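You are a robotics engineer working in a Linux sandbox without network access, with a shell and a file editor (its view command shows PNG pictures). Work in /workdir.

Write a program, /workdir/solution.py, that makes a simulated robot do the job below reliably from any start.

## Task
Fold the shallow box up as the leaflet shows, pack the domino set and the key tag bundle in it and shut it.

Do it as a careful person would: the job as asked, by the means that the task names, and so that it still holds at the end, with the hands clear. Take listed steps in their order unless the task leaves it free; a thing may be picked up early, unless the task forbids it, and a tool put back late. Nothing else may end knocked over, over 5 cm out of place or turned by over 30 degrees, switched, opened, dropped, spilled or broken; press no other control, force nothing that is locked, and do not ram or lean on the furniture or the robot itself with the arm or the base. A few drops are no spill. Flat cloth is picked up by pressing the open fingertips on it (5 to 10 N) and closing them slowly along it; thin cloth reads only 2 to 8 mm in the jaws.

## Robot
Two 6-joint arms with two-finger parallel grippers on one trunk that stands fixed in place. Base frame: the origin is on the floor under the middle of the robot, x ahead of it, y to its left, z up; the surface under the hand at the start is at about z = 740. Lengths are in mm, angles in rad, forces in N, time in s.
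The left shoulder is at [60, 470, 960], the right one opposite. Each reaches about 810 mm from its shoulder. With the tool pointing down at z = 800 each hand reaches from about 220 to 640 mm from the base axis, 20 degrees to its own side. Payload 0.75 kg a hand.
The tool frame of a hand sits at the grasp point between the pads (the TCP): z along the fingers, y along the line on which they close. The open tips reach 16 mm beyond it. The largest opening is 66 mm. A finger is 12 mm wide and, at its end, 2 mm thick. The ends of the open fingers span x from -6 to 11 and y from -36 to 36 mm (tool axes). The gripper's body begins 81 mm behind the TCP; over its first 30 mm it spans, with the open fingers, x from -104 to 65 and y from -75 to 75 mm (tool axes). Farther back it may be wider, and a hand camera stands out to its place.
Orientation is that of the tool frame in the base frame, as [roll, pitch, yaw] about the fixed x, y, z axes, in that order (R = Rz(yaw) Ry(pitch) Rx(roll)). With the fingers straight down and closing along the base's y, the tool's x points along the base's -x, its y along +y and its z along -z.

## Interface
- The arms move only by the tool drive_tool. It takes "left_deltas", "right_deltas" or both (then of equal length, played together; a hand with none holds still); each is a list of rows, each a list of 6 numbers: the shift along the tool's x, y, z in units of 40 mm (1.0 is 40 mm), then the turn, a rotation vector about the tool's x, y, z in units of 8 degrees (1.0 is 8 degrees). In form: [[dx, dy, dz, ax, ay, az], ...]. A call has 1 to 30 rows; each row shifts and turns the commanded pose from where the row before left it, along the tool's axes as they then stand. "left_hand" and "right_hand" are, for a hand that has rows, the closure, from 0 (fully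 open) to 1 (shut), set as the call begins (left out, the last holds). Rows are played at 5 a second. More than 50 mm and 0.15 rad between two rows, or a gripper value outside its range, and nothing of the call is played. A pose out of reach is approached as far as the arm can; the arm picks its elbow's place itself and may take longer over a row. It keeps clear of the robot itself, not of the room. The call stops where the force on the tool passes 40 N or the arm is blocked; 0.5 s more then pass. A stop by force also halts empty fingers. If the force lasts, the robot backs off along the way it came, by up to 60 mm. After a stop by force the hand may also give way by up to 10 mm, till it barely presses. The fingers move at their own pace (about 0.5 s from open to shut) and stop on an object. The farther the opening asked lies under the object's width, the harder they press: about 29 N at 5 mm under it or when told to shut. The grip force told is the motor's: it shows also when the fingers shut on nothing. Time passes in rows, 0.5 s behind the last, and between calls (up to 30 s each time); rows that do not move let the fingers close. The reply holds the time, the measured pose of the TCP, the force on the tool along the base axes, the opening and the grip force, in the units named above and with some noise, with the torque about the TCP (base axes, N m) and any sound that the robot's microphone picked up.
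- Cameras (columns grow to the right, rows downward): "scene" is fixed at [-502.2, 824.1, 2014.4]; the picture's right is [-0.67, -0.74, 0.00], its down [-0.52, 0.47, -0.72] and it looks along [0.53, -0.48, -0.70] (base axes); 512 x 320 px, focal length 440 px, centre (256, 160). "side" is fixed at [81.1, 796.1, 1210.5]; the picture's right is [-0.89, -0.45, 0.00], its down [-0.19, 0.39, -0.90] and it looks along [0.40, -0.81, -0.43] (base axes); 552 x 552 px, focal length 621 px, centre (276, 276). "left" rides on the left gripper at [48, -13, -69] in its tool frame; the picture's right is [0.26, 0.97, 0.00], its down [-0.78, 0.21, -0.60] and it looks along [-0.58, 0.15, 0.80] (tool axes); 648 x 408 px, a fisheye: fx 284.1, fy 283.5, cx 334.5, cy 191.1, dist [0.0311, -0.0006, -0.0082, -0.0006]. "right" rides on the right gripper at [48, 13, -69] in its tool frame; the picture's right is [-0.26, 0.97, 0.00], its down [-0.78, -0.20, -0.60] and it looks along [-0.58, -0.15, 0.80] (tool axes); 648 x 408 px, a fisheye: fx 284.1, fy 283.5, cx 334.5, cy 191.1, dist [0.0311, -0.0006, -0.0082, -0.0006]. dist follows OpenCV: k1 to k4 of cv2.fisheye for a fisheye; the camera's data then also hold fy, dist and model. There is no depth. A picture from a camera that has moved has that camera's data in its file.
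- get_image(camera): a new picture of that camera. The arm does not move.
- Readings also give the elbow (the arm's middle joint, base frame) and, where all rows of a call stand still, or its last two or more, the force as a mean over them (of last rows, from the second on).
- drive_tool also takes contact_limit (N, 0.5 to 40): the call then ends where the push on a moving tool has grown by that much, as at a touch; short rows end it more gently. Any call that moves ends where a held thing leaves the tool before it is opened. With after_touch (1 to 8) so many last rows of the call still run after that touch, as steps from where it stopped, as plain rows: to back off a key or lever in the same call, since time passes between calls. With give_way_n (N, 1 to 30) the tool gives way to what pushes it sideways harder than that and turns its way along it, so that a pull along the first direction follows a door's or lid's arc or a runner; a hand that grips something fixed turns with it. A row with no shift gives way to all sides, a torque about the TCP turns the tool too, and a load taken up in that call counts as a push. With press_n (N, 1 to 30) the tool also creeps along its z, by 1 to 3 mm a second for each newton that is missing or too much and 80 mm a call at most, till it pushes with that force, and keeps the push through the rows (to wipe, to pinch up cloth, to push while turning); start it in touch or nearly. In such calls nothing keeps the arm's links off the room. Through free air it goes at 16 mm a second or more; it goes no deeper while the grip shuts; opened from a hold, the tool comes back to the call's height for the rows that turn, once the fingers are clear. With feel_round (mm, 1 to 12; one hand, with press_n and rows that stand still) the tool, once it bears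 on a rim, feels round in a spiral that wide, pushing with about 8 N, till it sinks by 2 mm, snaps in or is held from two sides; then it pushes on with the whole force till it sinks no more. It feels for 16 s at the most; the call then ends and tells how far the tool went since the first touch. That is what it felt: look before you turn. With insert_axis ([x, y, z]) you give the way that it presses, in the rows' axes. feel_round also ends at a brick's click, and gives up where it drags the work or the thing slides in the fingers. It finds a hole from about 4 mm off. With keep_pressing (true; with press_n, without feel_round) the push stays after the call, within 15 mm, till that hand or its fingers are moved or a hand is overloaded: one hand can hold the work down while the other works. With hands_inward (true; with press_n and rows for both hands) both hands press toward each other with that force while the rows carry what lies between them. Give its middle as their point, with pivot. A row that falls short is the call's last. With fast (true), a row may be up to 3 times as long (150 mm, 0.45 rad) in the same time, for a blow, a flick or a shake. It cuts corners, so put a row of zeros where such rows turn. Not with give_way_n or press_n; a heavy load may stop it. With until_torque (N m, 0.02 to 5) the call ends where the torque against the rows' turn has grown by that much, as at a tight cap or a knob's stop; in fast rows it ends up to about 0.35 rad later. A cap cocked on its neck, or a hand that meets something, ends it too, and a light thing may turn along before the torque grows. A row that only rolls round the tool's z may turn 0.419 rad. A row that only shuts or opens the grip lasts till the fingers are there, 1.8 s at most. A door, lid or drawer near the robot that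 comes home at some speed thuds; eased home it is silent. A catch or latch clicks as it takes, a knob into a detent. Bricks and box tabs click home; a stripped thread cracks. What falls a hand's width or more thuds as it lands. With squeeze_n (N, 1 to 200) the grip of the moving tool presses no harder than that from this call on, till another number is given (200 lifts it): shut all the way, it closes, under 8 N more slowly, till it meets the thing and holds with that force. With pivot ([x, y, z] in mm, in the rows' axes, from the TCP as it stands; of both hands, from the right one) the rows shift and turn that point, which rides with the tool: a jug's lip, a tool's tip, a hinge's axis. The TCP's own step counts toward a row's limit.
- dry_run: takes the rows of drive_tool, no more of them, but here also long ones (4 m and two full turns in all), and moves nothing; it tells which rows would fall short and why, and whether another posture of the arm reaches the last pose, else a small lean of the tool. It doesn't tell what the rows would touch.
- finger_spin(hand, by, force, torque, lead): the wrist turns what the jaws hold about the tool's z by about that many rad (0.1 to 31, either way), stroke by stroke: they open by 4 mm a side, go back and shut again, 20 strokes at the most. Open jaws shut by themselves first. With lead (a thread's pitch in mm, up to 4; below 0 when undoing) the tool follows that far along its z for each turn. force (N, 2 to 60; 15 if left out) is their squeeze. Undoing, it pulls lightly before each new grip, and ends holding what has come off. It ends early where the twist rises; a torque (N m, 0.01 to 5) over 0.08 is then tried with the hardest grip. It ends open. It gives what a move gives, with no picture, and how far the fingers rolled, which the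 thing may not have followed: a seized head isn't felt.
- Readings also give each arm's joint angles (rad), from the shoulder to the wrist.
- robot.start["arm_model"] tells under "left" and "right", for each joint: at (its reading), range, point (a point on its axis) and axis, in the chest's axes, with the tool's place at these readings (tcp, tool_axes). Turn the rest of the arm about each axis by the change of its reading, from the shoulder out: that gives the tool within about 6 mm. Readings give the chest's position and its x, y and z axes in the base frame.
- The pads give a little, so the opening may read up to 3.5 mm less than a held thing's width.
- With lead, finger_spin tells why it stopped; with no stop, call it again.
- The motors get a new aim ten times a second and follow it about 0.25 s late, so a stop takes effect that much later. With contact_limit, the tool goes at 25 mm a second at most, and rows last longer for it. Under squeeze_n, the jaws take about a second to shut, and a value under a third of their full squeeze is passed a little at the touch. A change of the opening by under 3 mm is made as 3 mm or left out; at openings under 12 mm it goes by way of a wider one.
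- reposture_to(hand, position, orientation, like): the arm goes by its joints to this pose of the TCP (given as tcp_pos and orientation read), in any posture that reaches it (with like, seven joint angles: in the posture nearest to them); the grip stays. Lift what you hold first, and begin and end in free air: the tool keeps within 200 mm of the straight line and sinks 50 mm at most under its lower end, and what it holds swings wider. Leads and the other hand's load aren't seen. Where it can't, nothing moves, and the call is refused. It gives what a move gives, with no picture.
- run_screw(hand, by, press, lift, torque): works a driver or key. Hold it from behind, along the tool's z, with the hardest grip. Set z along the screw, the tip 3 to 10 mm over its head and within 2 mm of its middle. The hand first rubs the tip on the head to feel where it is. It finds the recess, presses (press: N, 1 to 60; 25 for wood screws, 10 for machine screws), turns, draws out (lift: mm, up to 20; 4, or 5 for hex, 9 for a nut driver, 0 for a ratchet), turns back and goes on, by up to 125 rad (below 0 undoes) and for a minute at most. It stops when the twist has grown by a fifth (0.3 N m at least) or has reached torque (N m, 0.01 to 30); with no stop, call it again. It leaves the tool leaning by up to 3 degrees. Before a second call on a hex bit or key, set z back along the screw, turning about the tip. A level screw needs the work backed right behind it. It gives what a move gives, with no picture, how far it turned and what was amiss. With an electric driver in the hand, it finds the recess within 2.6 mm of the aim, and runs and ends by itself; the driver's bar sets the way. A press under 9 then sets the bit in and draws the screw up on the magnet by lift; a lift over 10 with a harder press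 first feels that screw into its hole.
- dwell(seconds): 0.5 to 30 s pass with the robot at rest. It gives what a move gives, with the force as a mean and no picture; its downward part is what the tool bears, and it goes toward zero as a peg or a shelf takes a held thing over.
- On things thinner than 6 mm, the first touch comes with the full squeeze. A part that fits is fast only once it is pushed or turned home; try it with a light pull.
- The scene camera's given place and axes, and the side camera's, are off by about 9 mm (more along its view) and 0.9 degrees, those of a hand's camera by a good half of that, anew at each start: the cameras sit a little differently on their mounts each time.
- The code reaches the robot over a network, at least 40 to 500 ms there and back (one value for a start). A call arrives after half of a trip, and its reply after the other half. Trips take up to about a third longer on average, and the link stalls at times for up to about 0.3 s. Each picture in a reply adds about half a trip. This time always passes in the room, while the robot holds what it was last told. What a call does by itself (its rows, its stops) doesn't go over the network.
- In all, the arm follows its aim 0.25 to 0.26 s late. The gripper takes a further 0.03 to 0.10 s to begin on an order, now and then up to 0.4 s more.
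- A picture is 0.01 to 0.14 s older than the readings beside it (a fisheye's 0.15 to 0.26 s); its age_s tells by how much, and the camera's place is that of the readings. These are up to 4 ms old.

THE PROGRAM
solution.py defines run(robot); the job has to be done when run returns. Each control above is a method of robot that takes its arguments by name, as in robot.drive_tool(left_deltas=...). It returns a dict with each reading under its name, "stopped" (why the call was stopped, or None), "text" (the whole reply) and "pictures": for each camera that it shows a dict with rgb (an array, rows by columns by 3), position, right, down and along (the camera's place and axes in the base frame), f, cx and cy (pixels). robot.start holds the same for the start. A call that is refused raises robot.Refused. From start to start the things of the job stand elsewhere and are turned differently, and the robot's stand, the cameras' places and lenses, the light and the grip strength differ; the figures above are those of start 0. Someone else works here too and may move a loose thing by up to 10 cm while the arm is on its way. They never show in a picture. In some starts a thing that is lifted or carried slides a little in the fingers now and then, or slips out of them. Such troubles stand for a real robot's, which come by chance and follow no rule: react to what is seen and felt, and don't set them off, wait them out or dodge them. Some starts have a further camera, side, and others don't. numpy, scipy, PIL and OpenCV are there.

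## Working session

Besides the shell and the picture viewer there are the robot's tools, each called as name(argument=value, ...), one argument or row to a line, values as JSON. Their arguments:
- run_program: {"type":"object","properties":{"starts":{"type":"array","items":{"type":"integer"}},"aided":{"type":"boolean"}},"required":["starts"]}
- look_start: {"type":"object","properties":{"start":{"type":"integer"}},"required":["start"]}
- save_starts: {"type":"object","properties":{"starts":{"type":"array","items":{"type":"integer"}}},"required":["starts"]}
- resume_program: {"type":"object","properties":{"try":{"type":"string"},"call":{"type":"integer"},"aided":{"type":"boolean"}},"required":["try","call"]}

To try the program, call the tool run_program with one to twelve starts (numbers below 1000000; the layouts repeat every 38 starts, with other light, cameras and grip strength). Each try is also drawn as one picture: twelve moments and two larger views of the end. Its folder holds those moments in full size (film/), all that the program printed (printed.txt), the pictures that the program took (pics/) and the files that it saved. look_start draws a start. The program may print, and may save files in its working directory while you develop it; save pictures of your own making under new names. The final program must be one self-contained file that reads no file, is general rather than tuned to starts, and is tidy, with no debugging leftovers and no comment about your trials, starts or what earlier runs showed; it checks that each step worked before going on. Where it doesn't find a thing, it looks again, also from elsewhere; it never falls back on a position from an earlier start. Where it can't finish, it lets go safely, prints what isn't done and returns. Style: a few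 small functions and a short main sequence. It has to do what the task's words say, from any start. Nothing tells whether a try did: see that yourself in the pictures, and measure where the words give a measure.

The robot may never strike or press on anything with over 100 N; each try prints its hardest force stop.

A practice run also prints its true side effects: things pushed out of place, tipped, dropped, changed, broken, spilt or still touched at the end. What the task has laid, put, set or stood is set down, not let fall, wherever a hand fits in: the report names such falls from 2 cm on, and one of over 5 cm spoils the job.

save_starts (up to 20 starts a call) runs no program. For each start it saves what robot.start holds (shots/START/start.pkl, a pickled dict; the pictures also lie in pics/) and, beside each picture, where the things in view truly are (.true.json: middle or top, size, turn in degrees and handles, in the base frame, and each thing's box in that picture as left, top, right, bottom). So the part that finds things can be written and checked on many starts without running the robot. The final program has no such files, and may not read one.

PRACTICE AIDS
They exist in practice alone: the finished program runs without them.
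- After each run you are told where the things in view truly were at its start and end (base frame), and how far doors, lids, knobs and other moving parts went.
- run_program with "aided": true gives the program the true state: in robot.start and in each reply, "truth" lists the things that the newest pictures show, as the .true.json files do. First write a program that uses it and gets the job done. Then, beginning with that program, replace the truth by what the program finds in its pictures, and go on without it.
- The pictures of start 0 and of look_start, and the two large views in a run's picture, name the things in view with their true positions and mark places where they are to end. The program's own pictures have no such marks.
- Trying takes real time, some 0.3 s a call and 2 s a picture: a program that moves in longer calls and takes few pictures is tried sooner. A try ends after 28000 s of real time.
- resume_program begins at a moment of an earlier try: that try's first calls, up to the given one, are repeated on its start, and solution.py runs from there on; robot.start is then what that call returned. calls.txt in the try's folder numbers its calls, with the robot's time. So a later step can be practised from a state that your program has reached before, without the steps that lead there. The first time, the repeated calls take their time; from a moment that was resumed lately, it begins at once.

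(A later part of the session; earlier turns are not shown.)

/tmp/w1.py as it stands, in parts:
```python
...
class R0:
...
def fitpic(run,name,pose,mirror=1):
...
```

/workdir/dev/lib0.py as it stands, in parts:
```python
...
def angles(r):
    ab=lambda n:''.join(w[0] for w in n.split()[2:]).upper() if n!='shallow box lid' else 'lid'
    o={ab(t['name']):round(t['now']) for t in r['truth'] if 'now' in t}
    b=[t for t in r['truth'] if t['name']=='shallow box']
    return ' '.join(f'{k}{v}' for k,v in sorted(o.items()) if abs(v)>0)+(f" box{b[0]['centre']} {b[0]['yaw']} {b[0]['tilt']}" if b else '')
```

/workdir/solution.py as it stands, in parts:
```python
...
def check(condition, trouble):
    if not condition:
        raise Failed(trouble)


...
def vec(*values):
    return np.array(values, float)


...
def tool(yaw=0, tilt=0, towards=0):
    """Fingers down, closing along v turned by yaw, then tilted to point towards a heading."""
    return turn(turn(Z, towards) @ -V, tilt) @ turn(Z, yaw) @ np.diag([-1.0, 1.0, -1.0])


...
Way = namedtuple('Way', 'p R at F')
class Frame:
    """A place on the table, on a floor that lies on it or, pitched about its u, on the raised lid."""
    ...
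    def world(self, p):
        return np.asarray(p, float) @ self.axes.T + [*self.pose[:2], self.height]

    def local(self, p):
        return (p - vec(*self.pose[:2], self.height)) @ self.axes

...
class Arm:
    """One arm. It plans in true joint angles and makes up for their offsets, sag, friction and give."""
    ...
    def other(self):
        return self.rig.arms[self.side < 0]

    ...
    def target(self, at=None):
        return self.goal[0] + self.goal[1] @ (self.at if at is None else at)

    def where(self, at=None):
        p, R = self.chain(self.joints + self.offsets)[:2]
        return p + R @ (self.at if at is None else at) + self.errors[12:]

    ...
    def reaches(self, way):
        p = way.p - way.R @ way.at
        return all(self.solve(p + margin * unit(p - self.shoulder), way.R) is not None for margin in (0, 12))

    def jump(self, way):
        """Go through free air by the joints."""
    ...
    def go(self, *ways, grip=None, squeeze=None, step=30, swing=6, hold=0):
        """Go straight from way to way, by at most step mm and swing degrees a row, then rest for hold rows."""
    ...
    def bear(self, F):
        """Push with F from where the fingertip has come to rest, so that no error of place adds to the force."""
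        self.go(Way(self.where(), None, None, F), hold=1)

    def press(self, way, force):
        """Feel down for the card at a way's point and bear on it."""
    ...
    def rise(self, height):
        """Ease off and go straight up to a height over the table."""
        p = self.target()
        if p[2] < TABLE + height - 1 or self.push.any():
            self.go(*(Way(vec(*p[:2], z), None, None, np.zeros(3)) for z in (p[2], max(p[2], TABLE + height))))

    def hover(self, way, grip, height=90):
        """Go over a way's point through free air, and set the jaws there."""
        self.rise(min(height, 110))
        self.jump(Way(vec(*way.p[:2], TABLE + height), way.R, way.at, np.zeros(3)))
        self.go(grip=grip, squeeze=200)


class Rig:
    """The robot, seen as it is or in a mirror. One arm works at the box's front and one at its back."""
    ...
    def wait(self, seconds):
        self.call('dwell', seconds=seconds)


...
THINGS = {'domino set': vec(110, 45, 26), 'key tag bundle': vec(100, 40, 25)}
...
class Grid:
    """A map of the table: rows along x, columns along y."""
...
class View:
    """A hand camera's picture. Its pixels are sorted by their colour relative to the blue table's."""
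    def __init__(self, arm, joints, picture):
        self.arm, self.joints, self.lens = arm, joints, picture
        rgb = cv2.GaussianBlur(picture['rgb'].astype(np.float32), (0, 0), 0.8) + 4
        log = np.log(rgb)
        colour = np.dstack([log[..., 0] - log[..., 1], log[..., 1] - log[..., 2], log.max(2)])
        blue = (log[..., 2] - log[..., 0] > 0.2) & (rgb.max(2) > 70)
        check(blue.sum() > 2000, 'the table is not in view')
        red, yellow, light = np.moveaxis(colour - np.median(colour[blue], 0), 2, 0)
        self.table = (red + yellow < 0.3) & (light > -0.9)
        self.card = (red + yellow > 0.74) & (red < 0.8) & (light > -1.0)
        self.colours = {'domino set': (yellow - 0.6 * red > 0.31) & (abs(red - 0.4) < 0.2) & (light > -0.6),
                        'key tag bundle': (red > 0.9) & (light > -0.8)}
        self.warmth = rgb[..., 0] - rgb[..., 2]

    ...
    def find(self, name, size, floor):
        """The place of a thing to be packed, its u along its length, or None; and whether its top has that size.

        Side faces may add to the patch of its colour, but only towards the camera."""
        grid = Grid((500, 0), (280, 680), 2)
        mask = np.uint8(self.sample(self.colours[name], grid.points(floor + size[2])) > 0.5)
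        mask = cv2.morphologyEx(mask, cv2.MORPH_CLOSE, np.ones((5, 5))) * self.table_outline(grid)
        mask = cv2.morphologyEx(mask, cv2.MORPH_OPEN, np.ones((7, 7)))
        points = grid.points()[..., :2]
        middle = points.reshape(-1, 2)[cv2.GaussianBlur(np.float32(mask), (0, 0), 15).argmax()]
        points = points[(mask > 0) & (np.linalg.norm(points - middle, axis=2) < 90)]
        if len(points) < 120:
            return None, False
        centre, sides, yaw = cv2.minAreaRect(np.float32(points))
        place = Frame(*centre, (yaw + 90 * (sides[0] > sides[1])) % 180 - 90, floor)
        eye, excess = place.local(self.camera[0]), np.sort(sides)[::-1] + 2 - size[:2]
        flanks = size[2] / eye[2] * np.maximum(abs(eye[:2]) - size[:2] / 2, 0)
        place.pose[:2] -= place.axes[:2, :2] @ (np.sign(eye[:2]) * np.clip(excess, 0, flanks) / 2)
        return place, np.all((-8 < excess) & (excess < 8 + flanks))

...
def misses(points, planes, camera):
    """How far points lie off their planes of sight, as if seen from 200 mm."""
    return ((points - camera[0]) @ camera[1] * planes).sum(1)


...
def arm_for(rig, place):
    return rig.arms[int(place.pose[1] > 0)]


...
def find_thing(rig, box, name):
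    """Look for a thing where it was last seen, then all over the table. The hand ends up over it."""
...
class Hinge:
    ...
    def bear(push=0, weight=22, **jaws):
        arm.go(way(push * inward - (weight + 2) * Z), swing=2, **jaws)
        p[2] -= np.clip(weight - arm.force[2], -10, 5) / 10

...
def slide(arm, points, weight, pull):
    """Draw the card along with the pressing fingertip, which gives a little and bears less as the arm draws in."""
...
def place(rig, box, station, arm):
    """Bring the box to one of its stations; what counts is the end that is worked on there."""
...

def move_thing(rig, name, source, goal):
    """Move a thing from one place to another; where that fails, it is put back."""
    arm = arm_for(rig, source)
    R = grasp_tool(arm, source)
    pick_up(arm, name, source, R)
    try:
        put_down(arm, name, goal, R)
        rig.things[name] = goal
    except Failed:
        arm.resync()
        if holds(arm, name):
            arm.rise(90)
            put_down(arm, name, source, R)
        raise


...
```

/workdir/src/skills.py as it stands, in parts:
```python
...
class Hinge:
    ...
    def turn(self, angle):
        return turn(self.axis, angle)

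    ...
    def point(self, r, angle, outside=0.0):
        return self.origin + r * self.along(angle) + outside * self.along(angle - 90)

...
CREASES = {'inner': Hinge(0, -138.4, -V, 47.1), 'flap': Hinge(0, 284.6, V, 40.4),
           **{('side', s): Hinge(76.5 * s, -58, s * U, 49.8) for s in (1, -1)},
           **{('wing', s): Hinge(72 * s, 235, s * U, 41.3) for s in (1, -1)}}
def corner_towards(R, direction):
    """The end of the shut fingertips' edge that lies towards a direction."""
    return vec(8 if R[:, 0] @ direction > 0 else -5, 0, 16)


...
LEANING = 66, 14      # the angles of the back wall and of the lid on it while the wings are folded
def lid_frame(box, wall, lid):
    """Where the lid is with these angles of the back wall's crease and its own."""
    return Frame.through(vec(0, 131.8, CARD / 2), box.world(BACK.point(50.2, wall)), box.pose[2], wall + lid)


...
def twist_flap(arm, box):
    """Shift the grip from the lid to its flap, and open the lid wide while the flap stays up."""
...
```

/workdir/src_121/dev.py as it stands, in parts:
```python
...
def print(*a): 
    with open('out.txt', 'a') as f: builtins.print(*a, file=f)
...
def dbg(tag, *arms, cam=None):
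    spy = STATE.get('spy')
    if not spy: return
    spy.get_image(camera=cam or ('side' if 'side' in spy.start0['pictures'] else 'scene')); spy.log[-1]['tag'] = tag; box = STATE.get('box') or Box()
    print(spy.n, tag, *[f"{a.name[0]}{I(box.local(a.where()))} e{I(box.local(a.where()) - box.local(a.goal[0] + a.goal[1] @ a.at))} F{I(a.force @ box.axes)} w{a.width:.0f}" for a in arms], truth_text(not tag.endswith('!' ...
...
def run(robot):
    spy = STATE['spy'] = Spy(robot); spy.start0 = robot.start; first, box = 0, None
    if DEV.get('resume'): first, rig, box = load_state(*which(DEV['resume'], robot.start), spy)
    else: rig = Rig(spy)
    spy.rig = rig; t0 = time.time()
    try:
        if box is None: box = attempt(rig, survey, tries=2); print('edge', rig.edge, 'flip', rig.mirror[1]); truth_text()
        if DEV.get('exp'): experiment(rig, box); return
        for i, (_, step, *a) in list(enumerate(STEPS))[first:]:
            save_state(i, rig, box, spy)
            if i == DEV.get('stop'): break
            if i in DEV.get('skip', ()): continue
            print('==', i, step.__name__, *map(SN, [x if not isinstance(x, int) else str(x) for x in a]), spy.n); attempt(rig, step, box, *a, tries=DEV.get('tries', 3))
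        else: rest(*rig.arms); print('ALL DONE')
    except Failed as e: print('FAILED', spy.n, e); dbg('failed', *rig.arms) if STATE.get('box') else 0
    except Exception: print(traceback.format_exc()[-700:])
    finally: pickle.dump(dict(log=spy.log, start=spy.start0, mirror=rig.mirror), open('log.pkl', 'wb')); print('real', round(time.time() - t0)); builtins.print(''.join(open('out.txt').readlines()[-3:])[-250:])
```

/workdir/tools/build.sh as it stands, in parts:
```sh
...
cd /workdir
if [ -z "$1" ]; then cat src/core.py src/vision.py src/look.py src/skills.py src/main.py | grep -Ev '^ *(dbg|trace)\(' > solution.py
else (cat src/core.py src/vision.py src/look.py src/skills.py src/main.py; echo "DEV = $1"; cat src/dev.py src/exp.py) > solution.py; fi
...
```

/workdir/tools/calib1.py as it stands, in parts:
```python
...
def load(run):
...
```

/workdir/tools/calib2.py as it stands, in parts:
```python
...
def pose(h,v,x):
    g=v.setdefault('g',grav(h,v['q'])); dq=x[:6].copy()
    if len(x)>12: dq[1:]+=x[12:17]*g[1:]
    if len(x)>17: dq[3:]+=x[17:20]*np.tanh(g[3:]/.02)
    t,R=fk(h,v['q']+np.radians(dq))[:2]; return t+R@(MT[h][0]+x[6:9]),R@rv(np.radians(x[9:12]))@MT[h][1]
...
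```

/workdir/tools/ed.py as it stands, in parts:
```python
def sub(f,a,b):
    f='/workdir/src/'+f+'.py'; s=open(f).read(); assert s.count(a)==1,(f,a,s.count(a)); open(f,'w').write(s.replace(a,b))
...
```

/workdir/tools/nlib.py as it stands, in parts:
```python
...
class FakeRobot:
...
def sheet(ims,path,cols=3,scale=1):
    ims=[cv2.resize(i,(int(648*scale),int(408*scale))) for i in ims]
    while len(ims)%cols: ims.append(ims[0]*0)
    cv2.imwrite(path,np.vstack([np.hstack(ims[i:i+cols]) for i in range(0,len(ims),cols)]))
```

View /workdir/v/a.png

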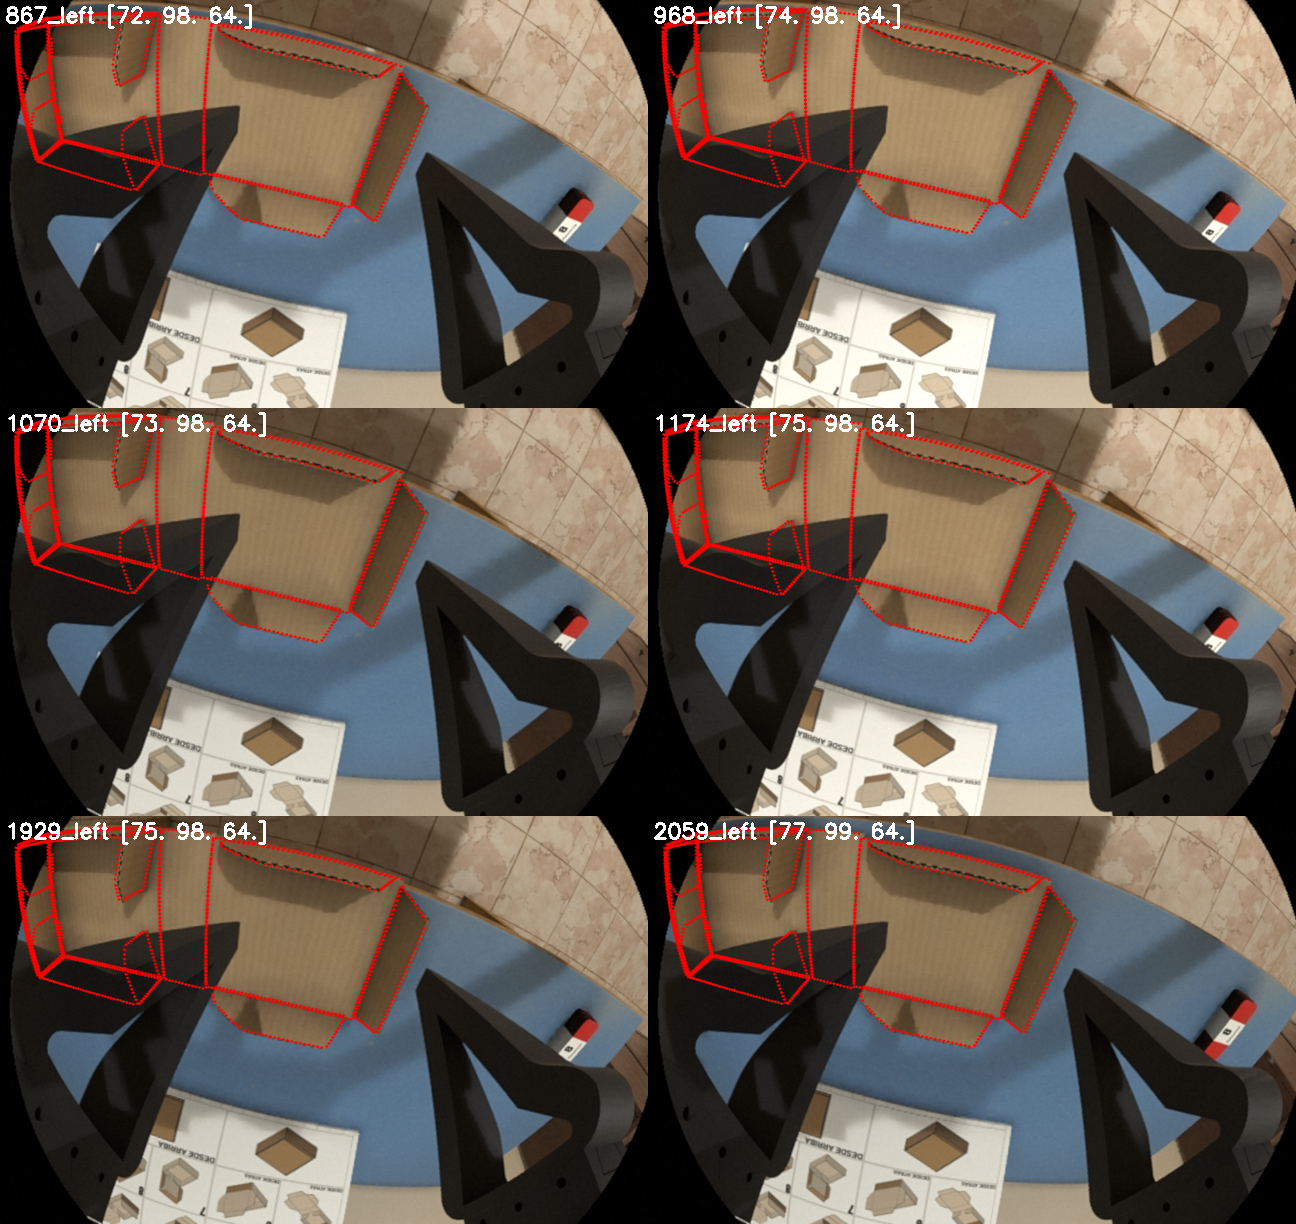

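```bash
cd /workdir; grep -n "def push_wing" -A42 src_116/skills.py; for d in runs/116_start*; do echo "$d $(grep edge $d/out.txt | head -1)"; awk '/== 17/{f=1} /== 18/{f=0} f' $d/out.txt | grep -E "^[0-9]+ (held|off|RETRY)" | cut -c1-70 | tr '\n' '|'; echo; done; awk '/== 17/{f=1} /== 18/{f=0} f' runs/116_start5374/out.txt | cut -c1-90 | head -32; cat tools/dry.py | tail -30
```

```text
331:def push_wing(arm, box, s):
332-    """Push a wing of the held lid over with shut fingers and hold it there to set.
333-
334-    Both arms give by centimetres, so the holding one braces, and each move makes up for what the last one missed."""
335-    hinge, holder, lid, end = CREASES['wing', s], arm.other, lid_frame(box, *LEANING), 163 - 2 * s
336-    at, miss = corner_towards(tool(), -hinge.outward), lid.local(holder.where()) - box.held
337-
338-    def push(angle, load=1):
339-        lean = np.interp(angle, (60, 115, 135), (0, 20, 20 if s > 0 else 36))      # else the near wing sheds the finger
340-        depth = np.interp(angle, (40, 135, 160), (14, 11, 9))
341-        p = hinge.point(hinge.length, angle, 1.5) - depth * hinge.along(max(angle, 103 + lean))
342-        F = load * (min(0.6 + angle / 70, 1.9) * hinge.along(angle + 90) - max(0, 2.6 - angle / 35) * hinge.along(angle))
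343-        for _ in range(4):
344-            holder.go(lid.way(box.held, F=-F))
345-            arm.go(lid.way(p + miss, hinge.turn(lean) @ tool(), F=F), step=10, hold=1)
346-            check(holder.width > 1, 'the lid has slipped out of the hand')
347-            felt = lid.local(arm.where()) - lid.local(holder.where()) + box.held
348-            miss[:] += 0.7 * (p - felt)
349-            dbg(f'w{angle:.0f} felt {hinge.angle(felt):.0f} e{I(felt - p)} m{I(miss)} h{I(lid.local(holder.where()) - box.held)}')
350-            if np.linalg.norm((p - felt)[::2]) < (5 if angle < end else 3):
351-                break
352-        return hinge.angle(felt)
353-    outside, start = hinge.point(hinge.length + 12, 0), box.angles['wing', s]
354-    arm.jump(lid.way(outside + 90 * Z, tool(), at))
355-    arm.go(lid.way(outside + miss), grip=0)
356-    push(start, 0)
357-    reached = [push(angle) for angle in np.linspace(start + 5, end, 10)][-1]
358-    check(reached > end - 10, 'the wing does not fold over')
359-    arm.rig.wait(10)
360-    dbg('held')
361-    for angle, load in ((145, 0.7), (128, 0.45), (114, 0.2)):
362-        push(angle, load)
363-    arm.go(lid.way(hinge.point(hinge.length + 12, 95, 3) + miss), step=6)
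364-    dbg('off')
365-    arm.go(lid.way(outside + 90 * Z, tool()))
366-    dbg('done!', holder)
367-
368-
369-def twist_flap(arm, box):
370-    """Shift the grip from the lid to its flap, and open the lid wide while the flap stays up."""
371-    arm.go(holding_lid(box, 58, 12), holding_lid(box, 50, 10))
372-    arm.go(grip=12, hold=2)
373-    arm.go(holding_flap(box, 50, 0), hold=1)
runs/116_start5359 edge 260.0 flip 1.0
866 held  |886 off  RLW90|943 held  |960 off  |986 RETRY the wings and the flap do not stay in r[2,-75,92] e[2,2,2] F|1103 held  |1126 off  LLW88|
runs/116_start5361 edge 260.0 flip 1.0
809 held  RLW167|823 off  RLW100|868 held  LLW162|879 off  LLW97|
runs/116_start5363 edge 260.0 flip 1.0
793 held  RLW168|810 off  RLW101|864 held  LLW164|875 off  LLW98|
runs/116_start5368 edge 304.0 flip 1.0
766 held  RLW166|783 off  RLW100|825 held  |836 off  LLW94|
runs/116_start5371 edge 308.0 flip 1.0
831 held  |842 off  RLW98|884 held  LLW162|898 off  LLW97|
runs/116_start5372 edge 212.0 flip 1.0
847 held  LF9 RLW164|864 off  RLW99|927 held  LLW158|941 off  LLW94|
runs/116_start5374 edge 352.0 flip 1.0
874 held  RLW168|891 off  RLW100|936 held  |950 off  LLW94|
runs/116_start5375 edge 260.0 flip 1.0
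863 held  RLW160|880 off  RLW96|931 held  LLW159|942 off  LLW95|
runs/116_start5377 edge 208.0 flip 1.0
912 held  RLW165|926 off  RLW99|968 held  LLW163|982 off  LLW98|
runs/116_start5382 edge 260.0 flip -1.0
944 held  LLW168|958 off  LLW101|1039 held  RLW88|1056 off  |1082 RETRY the wings and the flap do not stay in l[4,-78,92] e[2,1,2] |1175 held  RLW156|1189 off  RLW93|
runs/116_start5384 edge 260.0 flip 1.0
873 held  RLW167|890 off  RLW100|932 held  |946 off  LLW96|
runs/116_start5387 edge 304.0 flip -1.0
918 held  LLW168|932 off  LLW100|974 held  RLW163|985 off  RLW97|
== 17 fold_wings_and_flap 819
824 w25 felt 7 e[2,-4,1] m[-1,3,-1] h[0,2,1]  BW67 LF11 lid10
827 w30 felt 16 e[0,-3,4] m[-1,5,-4] h[2,3,-2]  RLW33
830 w44 felt 21 e[4,-3,-1] m[-4,7,-3] h[-1,3,0]  RLW39
833 w59 felt 34 e[7,-4,-1] m[-8,10,-2] h[-5,4,4]  RLW49
836 w59 felt 41 e[3,-4,1] m[-11,13,-3] h[-5,4,4]  RLW54
839 w74 felt 56 e[4,-4,2] m[-14,16,-5] h[-4,6,5]  RLW68
842 w88 felt 99 e[-11,1,1] m[-6,15,-6] h[1,7,0]  RLW103
845 w88 felt 93 e[-8,5,-1] m[0,12,-5] h[5,8,-2]  RLW101
848 w88 felt 90 e[-6,5,-2] m[4,8,-4] h[6,8,-3]  
851 w88 felt 87 e[-4,3,-1] m[7,6,-3] h[7,9,-4]  RLW96
854 w103 felt 90 e[3,-3,0] m[5,8,-3] h[4,8,-2]  LF9 RLW100
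857 w117 felt 104 e[6,-3,0] m[1,10,-3] h[2,7,0]  RLW112
860 w117 felt 117 e[0,-5,-3] m[1,13,-1] h[2,9,1]  RLW119
863 w132 felt 118 e[9,1,-1] m[-5,13,-1] h[-2,8,5]  RLW121
866 w132 felt 131 e[1,2,0] m[-6,11,-1] h[-2,8,5]  RLW133
869 w146 felt 150 e[-1,3,-2] m[-5,9,0] h[-2,8,5]  RLW152
872 w161 felt 161 e[-1,3,0] m[-4,7,0] h[-1,8,4]  RLW162
874 held  RLW168
877 w145 felt 158 e[-10,-1,-3] m[3,8,2] h[2,9,2]  RLW160
880 w145 felt 151 e[-8,-1,1] m[8,8,2] h[6,9,-1]  RLW154
883 w145 felt 146 e[-2,-1,1] m[9,9,1] h[7,9,-1]  RLW148
886 w128 felt 126 e[1,-1,1] m[9,10,1] h[7,9,-2]  RLW128
889 w114 felt 106 e[2,2,0] m[7,8,1] h[6,8,-1]  RLW113
891 off  RLW100
893 done! l[7,126,179] e[6,3,8] F[0,0,1] w2 d[-8.8 -4.1 -1] 
898 w24 felt 362 e[1,1,-2] m[5,8,0] h[3,7,0]  
901 w29 felt 11 e[4,1,0] m[2,7,0] h[0,7,2]  LLW41
904 w45 felt 24 e[1,2,-1] m[1,6,1] h[-2,6,2]  LLW48
907 w60 felt 37 e[-1,2,-3] m[2,4,4] h[-3,6,3]  LLW54
910 w75 felt 53 e[-5,1,-2] m[6,4,5] h[1,7,1]  LLW65
913 w75 felt 61 e[-1,-1,1] m[6,4,5] h[1,7,1]  LLW71
    q0=s.q; _jump(s,way); q1=s.aim
    for f in np.linspace(0,1,9): look(s,q0+f*(q1-q0),True)
def go(s,*w,grip=None,**k):
    if grip is not None: s.w=max(grip,0)
    _go(s,*w,grip=grip,**k)
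Arm.command,Arm.jump,Arm.go=command,jump,go; Arm.play=lambda s,*a:None
Arm.joints=property(lambda s:s.q if hasattr(s,'q') else np.delete(s.rig.reading[s.name+'_joint angles'],2)); Arm.width=property(lambda s:s.w or 5); Arm.torque=property(lambda s:np.zeros(3)); Arm.force=property(lambda s:13*Z)
Rig.call=lambda s,*a,**k:None
def check(c,t):
    if not c and 'reach' in t: raise Failed(t)
class View:
    take=staticmethod(lambda arm:View())
    fit=lambda *a,**k:True; scan=search=lambda *a,**k:None
start=pickle.load(open('/workdir/shots/0/start.pkl','rb'))
def fresh(x):
    rig=Rig(FakeRobot(start)); rig.edge=x-90
    for a in rig.arms: a.q=a.joints; a.w=0
    rest(*rig.arms); WORST.clear(); return rig
def show():
    for k,v in WORST.items(): print('  ',*k,*v)
def span(fn,x,ys=range(-160,50,10),yaw=0):
    ok=[]; FULL[0]=False
    for y in ys:
        rig=fresh(x)
        try: fn(rig,Box(x,y,yaw))
        except Failed: continue
        if not any(k[1][2:] in('reach','joint','cmdjoint') for k in WORST): ok.append(y)
    FULL[0]=True; return f'{ok[0]}..{ok[-1]}' if ok else 'none'
def obstacle(box,**a):
    b=Box(*box.pose); b.angles.update({n:90 for n in PANELS if n[0] in('side','front ear','back ear') or n in('front','top','inner')}); b.angles.update(a); OBST[0]=cKDTree(b.edges()[0].reshape(-1,3))
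```

```bash
cd /workdir && cat > /tmp/w2.py <<'E'
exec(open('/tmp/w1.py').read().split("ims=[")[0])
R0.over_table=lambda s,p:(p[...,0]>320)&(p[...,0]<610)&(abs(p[...,1])<480)
for run,cam,m in (('121_start6104','right',-1),('121_start6087','left',1),('121_start6106','left',1)):
    fs=sorted(glob.glob(f'runs/{run}/pics/*_{cam}.png'), key=lambda f:int(f.split('/')[-1].split('_')[0])); ns=[int(f.split('/')[-1].split('_')[0]) for f in fs]
    for a,b in zip(ns,ns[1:]):
        if b>700 and b-a>65:
            j=json.load(open(f'runs/{run}/pics/{b}_{cam}.json')); p=j['position']
            try: fitpic(run,f'{b}_{cam}',(p[0]+110,m*p[1]-225,0),m)
            except Exception as e: print(b,e)
E
timeout 200 python /tmp/w2.py | sed 's/np.float64//g'
```

```text
121_start6104 933_right [(132, (75.0), (98.0)), (135, (78.0), (98.0)), (134, (81.0), (98.0))]
121_start6104 1064_right [(261, (75.0), (99.0)), (261, (77.0), (99.0)), (261, (78.0), (99.0))]
121_start6104 1162_right [(264, (101.0), (99.0)), (263, (101.0), (99.0)), (263, (102.0), (99.0))]
121_start6087 749_left [(140, (71.0), (98.0)), (148, (80.0), (98.0)), (144, (82.0), (98.0))]
121_start6087 874_left [(267, (74.0), (99.0)), (268, (76.0), (99.0)), (270, (77.0), (99.0))]
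121_start6087 979_left [(269, (75.0), (99.0)), (269, (76.0), (99.0)), (269, (78.0), (99.0))]
121_start6087 1077_left [(267, (98.0), (99.0)), (266, (98.0), (99.0)), (269, (99.0), (99.0))]
121_start6106 924_left [(118, (68.0), (98.0)), (121, (76.0), (98.0)), (125, (80.0), (98.0))]
121_start6106 1055_left [(244, (72.0), (99.0)), (244, (74.0), (99.0)), (244, (75.0), (99.0))]
121_start6106 1153_left [(240, (101.0), (99.0)), (239, (102.0), (99.0)), (239, (102.0), (99.0))]
```

```bash
cd /workdir && sed -n 1,50p src/skills.py && python - <<'E'
exec(open('tools/ed.py').read())
s=open('src/skills.py').read()
a=s.index('def push_wing(arm, box, s):'); b=s.index('def twist_flap(arm, box):')
new='''class WingPush:
    """Shut fingers on a wing of the lid that the other hand holds up.

    Both arms give by centimetres, so they lean against each other, and each move makes up for the last one's miss."""

    def __init__(self, arm, box, s):
        self.arm, self.s, self.hinge, self.held = arm, s, CREASES['wing', s], box.held
        self.lid, self.force = lid_frame(box, *LEANING), 1.2
        self.shift = self.lid.local(arm.other.where()) - box.held

    def move(self, angle, depth, lean, F):
        """Gives what the finger misses its place on the wing by."""
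        arm, holder, hinge, lid = self.arm, self.arm.other, self.hinge, self.lid
        p = hinge.point(hinge.length, angle, 1.5) - depth * hinge.along(max(angle, 103 + lean)) + (1 - self.s) * U
        holder.go(lid.way(self.held, F=-F))
        arm.go(lid.way(p + self.shift, hinge.turn(lean) @ tool(), F=F), step=9 + self.s, hold=1)
        check(holder.width > 1, 'the lid has slipped out of the hand')
        miss = p - lid.local(arm.where()) + lid.local(holder.where()) - self.held
        dbg(f'w{angle:.0f} f{np.linalg.norm(F):.1f} lag {miss @ hinge.along(angle + 90):.0f} r{-miss @ hinge.along(angle):.0f}')
        return miss

    def by_place(self, angle, load):
        """On the far wing the finger cannot lean much and would slide to the crease, so its place is corrected."""
        lean, depth = np.interp(angle, (60, 115), (0, 20)), np.interp(angle, (40, 135, 160), (14, 11, 9))
        along = self.hinge.along
        F = min(0.6 + angle / 70, 1.9) * along(angle + 90) - max(0, 2.6 - angle / 35) * along(angle)
        miss = self.move(angle, depth, lean, load * F)
        self.shift += 0.7 * miss
        return np.linalg.norm(miss[::2])

    def by_force(self, angle, load):
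        """The near wing would shed a finger that shifts, so only the force is corrected."""
        lean, depth = np.interp(angle, (60, 115, 135), (0, 20, 36)), np.interp(angle, (70, 135, 160), (21, 12, 6))
        ahead = self.hinge.along(max(angle + 90, 165))
        lag = self.move(angle, depth, lean, (self.force if load == 1 else 2 * load) * ahead) @ ahead
        self.force = np.clip(self.force + load * lag / 12, 1.2, 4.5)
        return lag

    def to(self, angle, load=1, tolerance=5):
        """Bring the wing to an angle. Tells by how much the finger still misses."""
        for _ in range(4):
            miss = (self.by_place if self.s > 0 else self.by_force)(angle, load)
            if miss < tolerance:
                break
        return miss


def push_wing(arm, box, s):
    """Push a wing of the held lid over and hold it there to set."""
    push, start, end = WingPush(arm, box, s), box.angles['wing', s], 161 if s > 0 else 166
    hinge, lid = push.hinge, push.lid
    outside = hinge.point(hinge.length + 12, 0)
    arm.jump(lid.way(outside + 90 * Z, tool(), corner_towards(tool(), -hinge.outward)))
    arm.go(lid.way(outside + push.shift), grip=0)
    push.to(start, 0)
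    for angle in np.linspace(start + 5, end, 11 - s)[:-1]:
        push.to(angle)
    check(push.to(end, tolerance=2.75) < (9 if s > 0 else 6), 'the wing does not fold over')
    arm.rig.wait(10)
    dbg('held')
    for angle, load in ((145, 0.7), (128, 0.45), (114, 0.2)):
        push.to(angle, load)
    arm.go(lid.way(hinge.point(hinge.length + 12, 95, 3) + push.shift + (1 - s) * U), step=6)
    dbg('off')
    arm.go(lid.way(outside + 90 * Z, tool()))
    dbg('done!', arm.other)


'''
open('src/skills.py','w').write(s[:a]+new+s[b:])
sub('vision', """        blue = (log[..., 2] - log[..., 0] > 0.2) & (rgb.max(2) > 70)
        check(blue.sum() > 2000, 'the table is not in view')
""", """        blueness = np.where(rgb.max(2) > 70, log[..., 2] - log[..., 0], -1)
        bluest = np.percentile(blueness, 99)
        check(bluest > -0.05, 'the table is not in view')
        blue = blueness > min(0.2, bluest - 0.13)
""")
sub('vision', "Grid((500, 0), (280, 680), 2)", "Grid((540, 0), (320, 680), 2)")
sub('main', """def move_thing(rig, name, source, goal):""", """def draw_in(arm, name, place):
    \"\"\"Draw a thing that lies too far off for a grasp nearer, with a fingertip on its top. Gives its new place.\"\"\"
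    top = place.world(THINGS[name][2] * Z)
    heading = np.degrees(np.arctan2(*(top - arm.shoulder)[1::-1]))
    ways = [Way(top, R, corner_towards(R, -Z), 0 * Z) for R in (tool(heading, tilt, heading) for tilt in range(36, 61, 6))]
    way = next((way for way in ways if all(arm.reaches(way._replace(p=top + z * Z)) for z in (-12, 70))), ways[-1])
    end = top - 110 * turn(Z, heading) @ U
    arm.hover(way, grip=0)
    arm.press(way, 9)
    dbg('on top', arm)
    slide(arm, [end], 10, 4)
    return Frame(*end[:2], place.pose[2])


def move_thing(rig, name, source, goal):""")
sub('main', """    arm = arm_for(rig, source)
    outline =""", """    arm = arm_for(rig, source)
    if np.linalg.norm(source.pose[:2] - arm.shoulder[:2]) > 680:
        rig.things[name] = draw_in(arm, name, source)
        source = find_thing(rig, box, name)
    outline =""")
E
sed -i "s/if i == DEV.get('stop'): break/if i == DEV.get('stop') or (i == 2 and DEV.get('short') and any(t['name'] == 'domino set' and t['centre'][0] > 690 for t in spy.start0['truth'])): break/" src/dev.py
tools/build.sh; awk 'length>122' solution.py
cat > /tmp/c2.py <<'E'
exec(open('/workdir/tools/nlib.py').read())
import json, glob
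ims=[]
for f in ('121_start6094/pics/008_right','121_start6094/pics/000_right','121_start6094/pics/000_left'):
    j=json.load(open(f'runs/{f}.json')); j['rgb']=cv2.imread(f'runs/{f}.png')[...,::-1].copy(); v=View(None,None,j)
    m=np.zeros_like(j['rgb']); m[v.table]=(200,80,0); m[v.card]=(0,160,0); m[v.colours['domino set']]=(0,255,255); m[v.colours['key tag bundle']]=(0,0,255)
    ims+=[j['rgb'][...,::-1],m]
sheet(ims,'v/a.png',2,0.8)
import pickle
start=pickle.load(open('/workdir/shots/0/start.pkl','rb')); rig=Rig(FakeRobot(start)); arm=rig.front
for top in (vec(745,-320,766),vec(770,-290,766),vec(789,-286,766),vec(800,-280,766)):
    h=np.degrees(np.arctan2(*(top-arm.shoulder)[1::-1]))
    print(top, np.linalg.norm((top-arm.shoulder)[:2]).round(), [(t,corner_towards(tool(h,t,h),-Z),[arm.reaches(Way(top+z*Z,tool(h,t,h),corner_towards(tool(h,t,h),-Z),0)) for z in(-12,70)]) for t in (36,48,60)])
E
python /tmp/c2.py
```

```text
# ---------------------------------------------------------------- working the card

class Hinge:
    """A crease as a hand works it: a point on it, the way its flap points when flat, and the flap's length."""

    def __init__(self, u, v, outward, length, z=CARD / 2):
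        self.origin, self.outward, self.length, self.axis = vec(u, v, z), outward, length, np.cross(outward, Z)

    def turn(self, angle):
        return turn(self.axis, angle)

    def along(self, angle):
        return self.turn(angle) @ self.outward

    def point(self, r, angle, outside=0.0):
        return self.origin + r * self.along(angle) + outside * self.along(angle - 90)

    def angle(self, p):
        """How far the flap is folded if p lies on its outer face."""
        across, up = (p - self.origin) @ -self.outward, p[2] - self.origin[2]
        return 180 - np.degrees(np.arctan2(up, across) - np.arcsin(1.5 / max(np.hypot(up, across), 2)))


CREASES = {'inner': Hinge(0, -138.4, -V, 47.1), 'flap': Hinge(0, 284.6, V, 40.4),
           **{('side', s): Hinge(76.5 * s, -58, s * U, 49.8) for s in (1, -1)},
           **{('wing', s): Hinge(72 * s, 235, s * U, 41.3) for s in (1, -1)}}


def corner_towards(R, direction):
    """The end of the shut fingertips' edge that lies towards a direction."""
    return vec(8 if R[:, 0] @ direction > 0 else -5, 0, 16)


def pinch(arm, part):
    arm.go(grip=0, hold=3)
    dbg(part, arm)
    check(1 < arm.width < 6, f'the {part} is not between the fingers')


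def pin(arm, box, force=21):
    """Pin the base to the table with the back hand's shut fingers, leaning out of the other hand's way."""
    way = box.way((0, 64, CARD), tool(0, 40, -90), tip())
    if arm.push[2] > 1 - force or np.linalg.norm(arm.where() - way.p) > 12:
        rest(arm.other)
        arm.hover(way, grip=0)
        arm.press(way, force)


def prise(arm, box, hinge, yaw, most):
    """Break a flat crease: one fingertip pins the card behind it, the other takes the flap's edge and tips it up.
    ways = [Way(top, R, corner_towards(R, -Z), 0 * Z) for R in (tool(heading, tilt, heading) for tilt in range(36, 61, 6))]
[ 745. -320.  766.] 701.0 [(36, array([ 8.,  0., 16.]), [False, True]), (48, array([ 8.,  0., 16.]), [True, True]), (60, array([ 8.,  0., 16.]), [False, False])]
[ 770. -290.  766.] 732.0 [(36, array([ 8.,  0., 16.]), [False, False]), (48, array([ 8.,  0., 16.]), [False, True]), (60, array([ 8.,  0., 16.]), [False, True])]
[ 789. -286.  766.] 752.0 [(36, array([ 8.,  0., 16.]), [False, False]), (48, array([ 8.,  0., 16.]), [False, False]), (60, array([ 8.,  0., 16.]), [False, True])]
[ 800. -280.  766.] 764.0 [(36, array([ 8.,  0., 16.]), [False, False]), (48, array([ 8.,  0., 16.]), [False, False]), (60, array([ 8.,  0., 16.]), [False, True])]
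```

View /workdir/v/a.png

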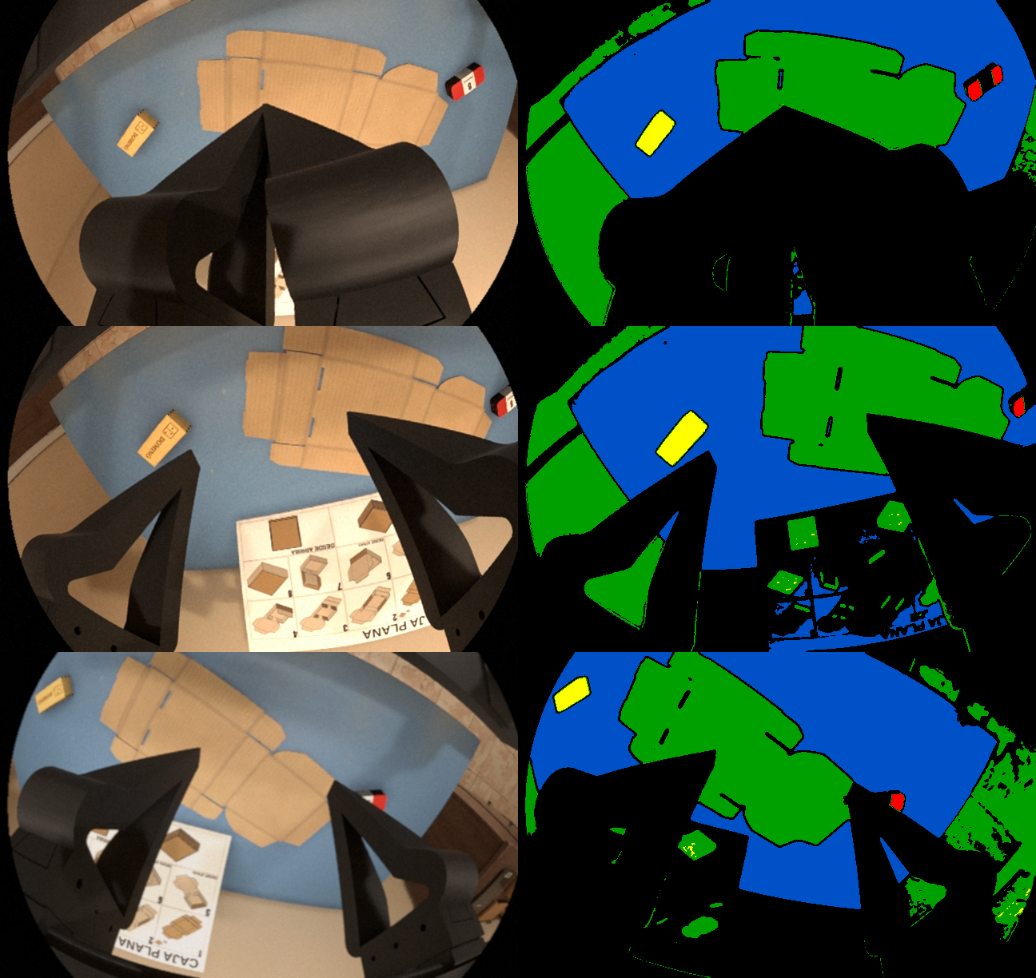

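```bash
cd /workdir && python - <<'E'
s=open('src/main.py').read()
a=s.index('def draw_in('); b=s.index('def move_thing(')
s=s[:a]+'''def draw_in(arm, name, place):
    """Draw a thing that lies too far off for a grasp nearer, with a fingertip on its top. Gives its new place."""
    heading = np.degrees(np.arctan2(*(place.world(0 * Z) - arm.shoulder)[1::-1]))
    inward, at = -turn(Z, heading) @ U, vec(8, 0, 16)

    def way(p, F):
        choices = [tool(heading, tilt, heading) for tilt in range(10, 59, 2)]
        return Way(p, next((R for R in choices if arm.reaches(Way(p - 6 * Z, R, at, F))), choices[-1]), at, F)
    first = way(place.world(THINGS[name][2] * Z) + 10 * inward, 0 * Z)
    arm.hover(first, grip=0)
    arm.press(first, 9)
    dbg('on top', arm)
    arm.go(*(way(arm.target() + distance * inward, 4 * inward - 10 * Z) for distance in range(0, 111, 10)))
    dbg('drawn', arm)
    arm.bear(-3 * Z)
    arm.rise(90)
    return Frame(*(place.pose + 100 * inward))


'''+s[b:]
open('src/main.py','w').write(s)
E
cat > /tmp/c3.py <<'E'
exec(open('/workdir/tools/nlib.py').read())
import pickle
start=pickle.load(open('/workdir/shots/0/start.pkl','rb'))
Rig.call=lambda s,*a,**k:None; Arm.play=lambda s,*a:None
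Arm.joints=property(lambda s:s.aim if hasattr(s,'aim') else np.delete(s.rig.reading[s.name+'_joint angles'],2))
Arm.force=property(lambda s:13*Z*(s.target()[2]<764))
for x,y in ((725,-320),(745,-320),(770,-290),(789,-286),(800,-280),(760,400),(780,330)):
    rig=Rig(FakeRobot(start)); p=Frame(x,y,125); arm=arm_for(rig,p); qs=[]
    c=arm.command
    def cmd(*a):
        r=c(*a); qs.append(arm.aim); return r
    arm.command=cmd
    try: print(x,y,draw_in(arm,'domino set',p).pose, 'q4 min',np.array(qs)[:,4].min().round(2),'q3',abs(np.array(qs)[:,3]).max().round(2), 'q2', np.array(qs)[:,2].min().round(2))
    except Failed as e: print(x,y,e)
E
python /tmp/c3.py; tools/build.sh; awk 'length>122' solution.py; tools/build.sh "dict(stop=18, tries=4, short=True)"
```

```text
725 -320 [ 627.45 -342.    125.  ] q4 min 0.85 q3 0.0 q2 0.71
745 -320 [ 647.31 -341.39  125.  ] q4 min 0.65 q3 0.0 q2 0.72
770 -290 [ 673.07 -314.57  125.  ] q4 min 0.37 q3 0.0 q2 0.73
789 -286 [ 692.04 -310.47  125.  ] q4 min 0.07 q3 0.0 q2 0.71
800 -280 [ 703.14 -304.87  125.  ] q4 min 0.09 q3 0.0 q2 0.74
760 400 [660.5  409.95 125.  ] q4 min 0.65 q3 0.0 q2 0.72
780 330 [681.84 349.09 125.  ] q4 min 0.37 q3 0.0 q2 0.72
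```

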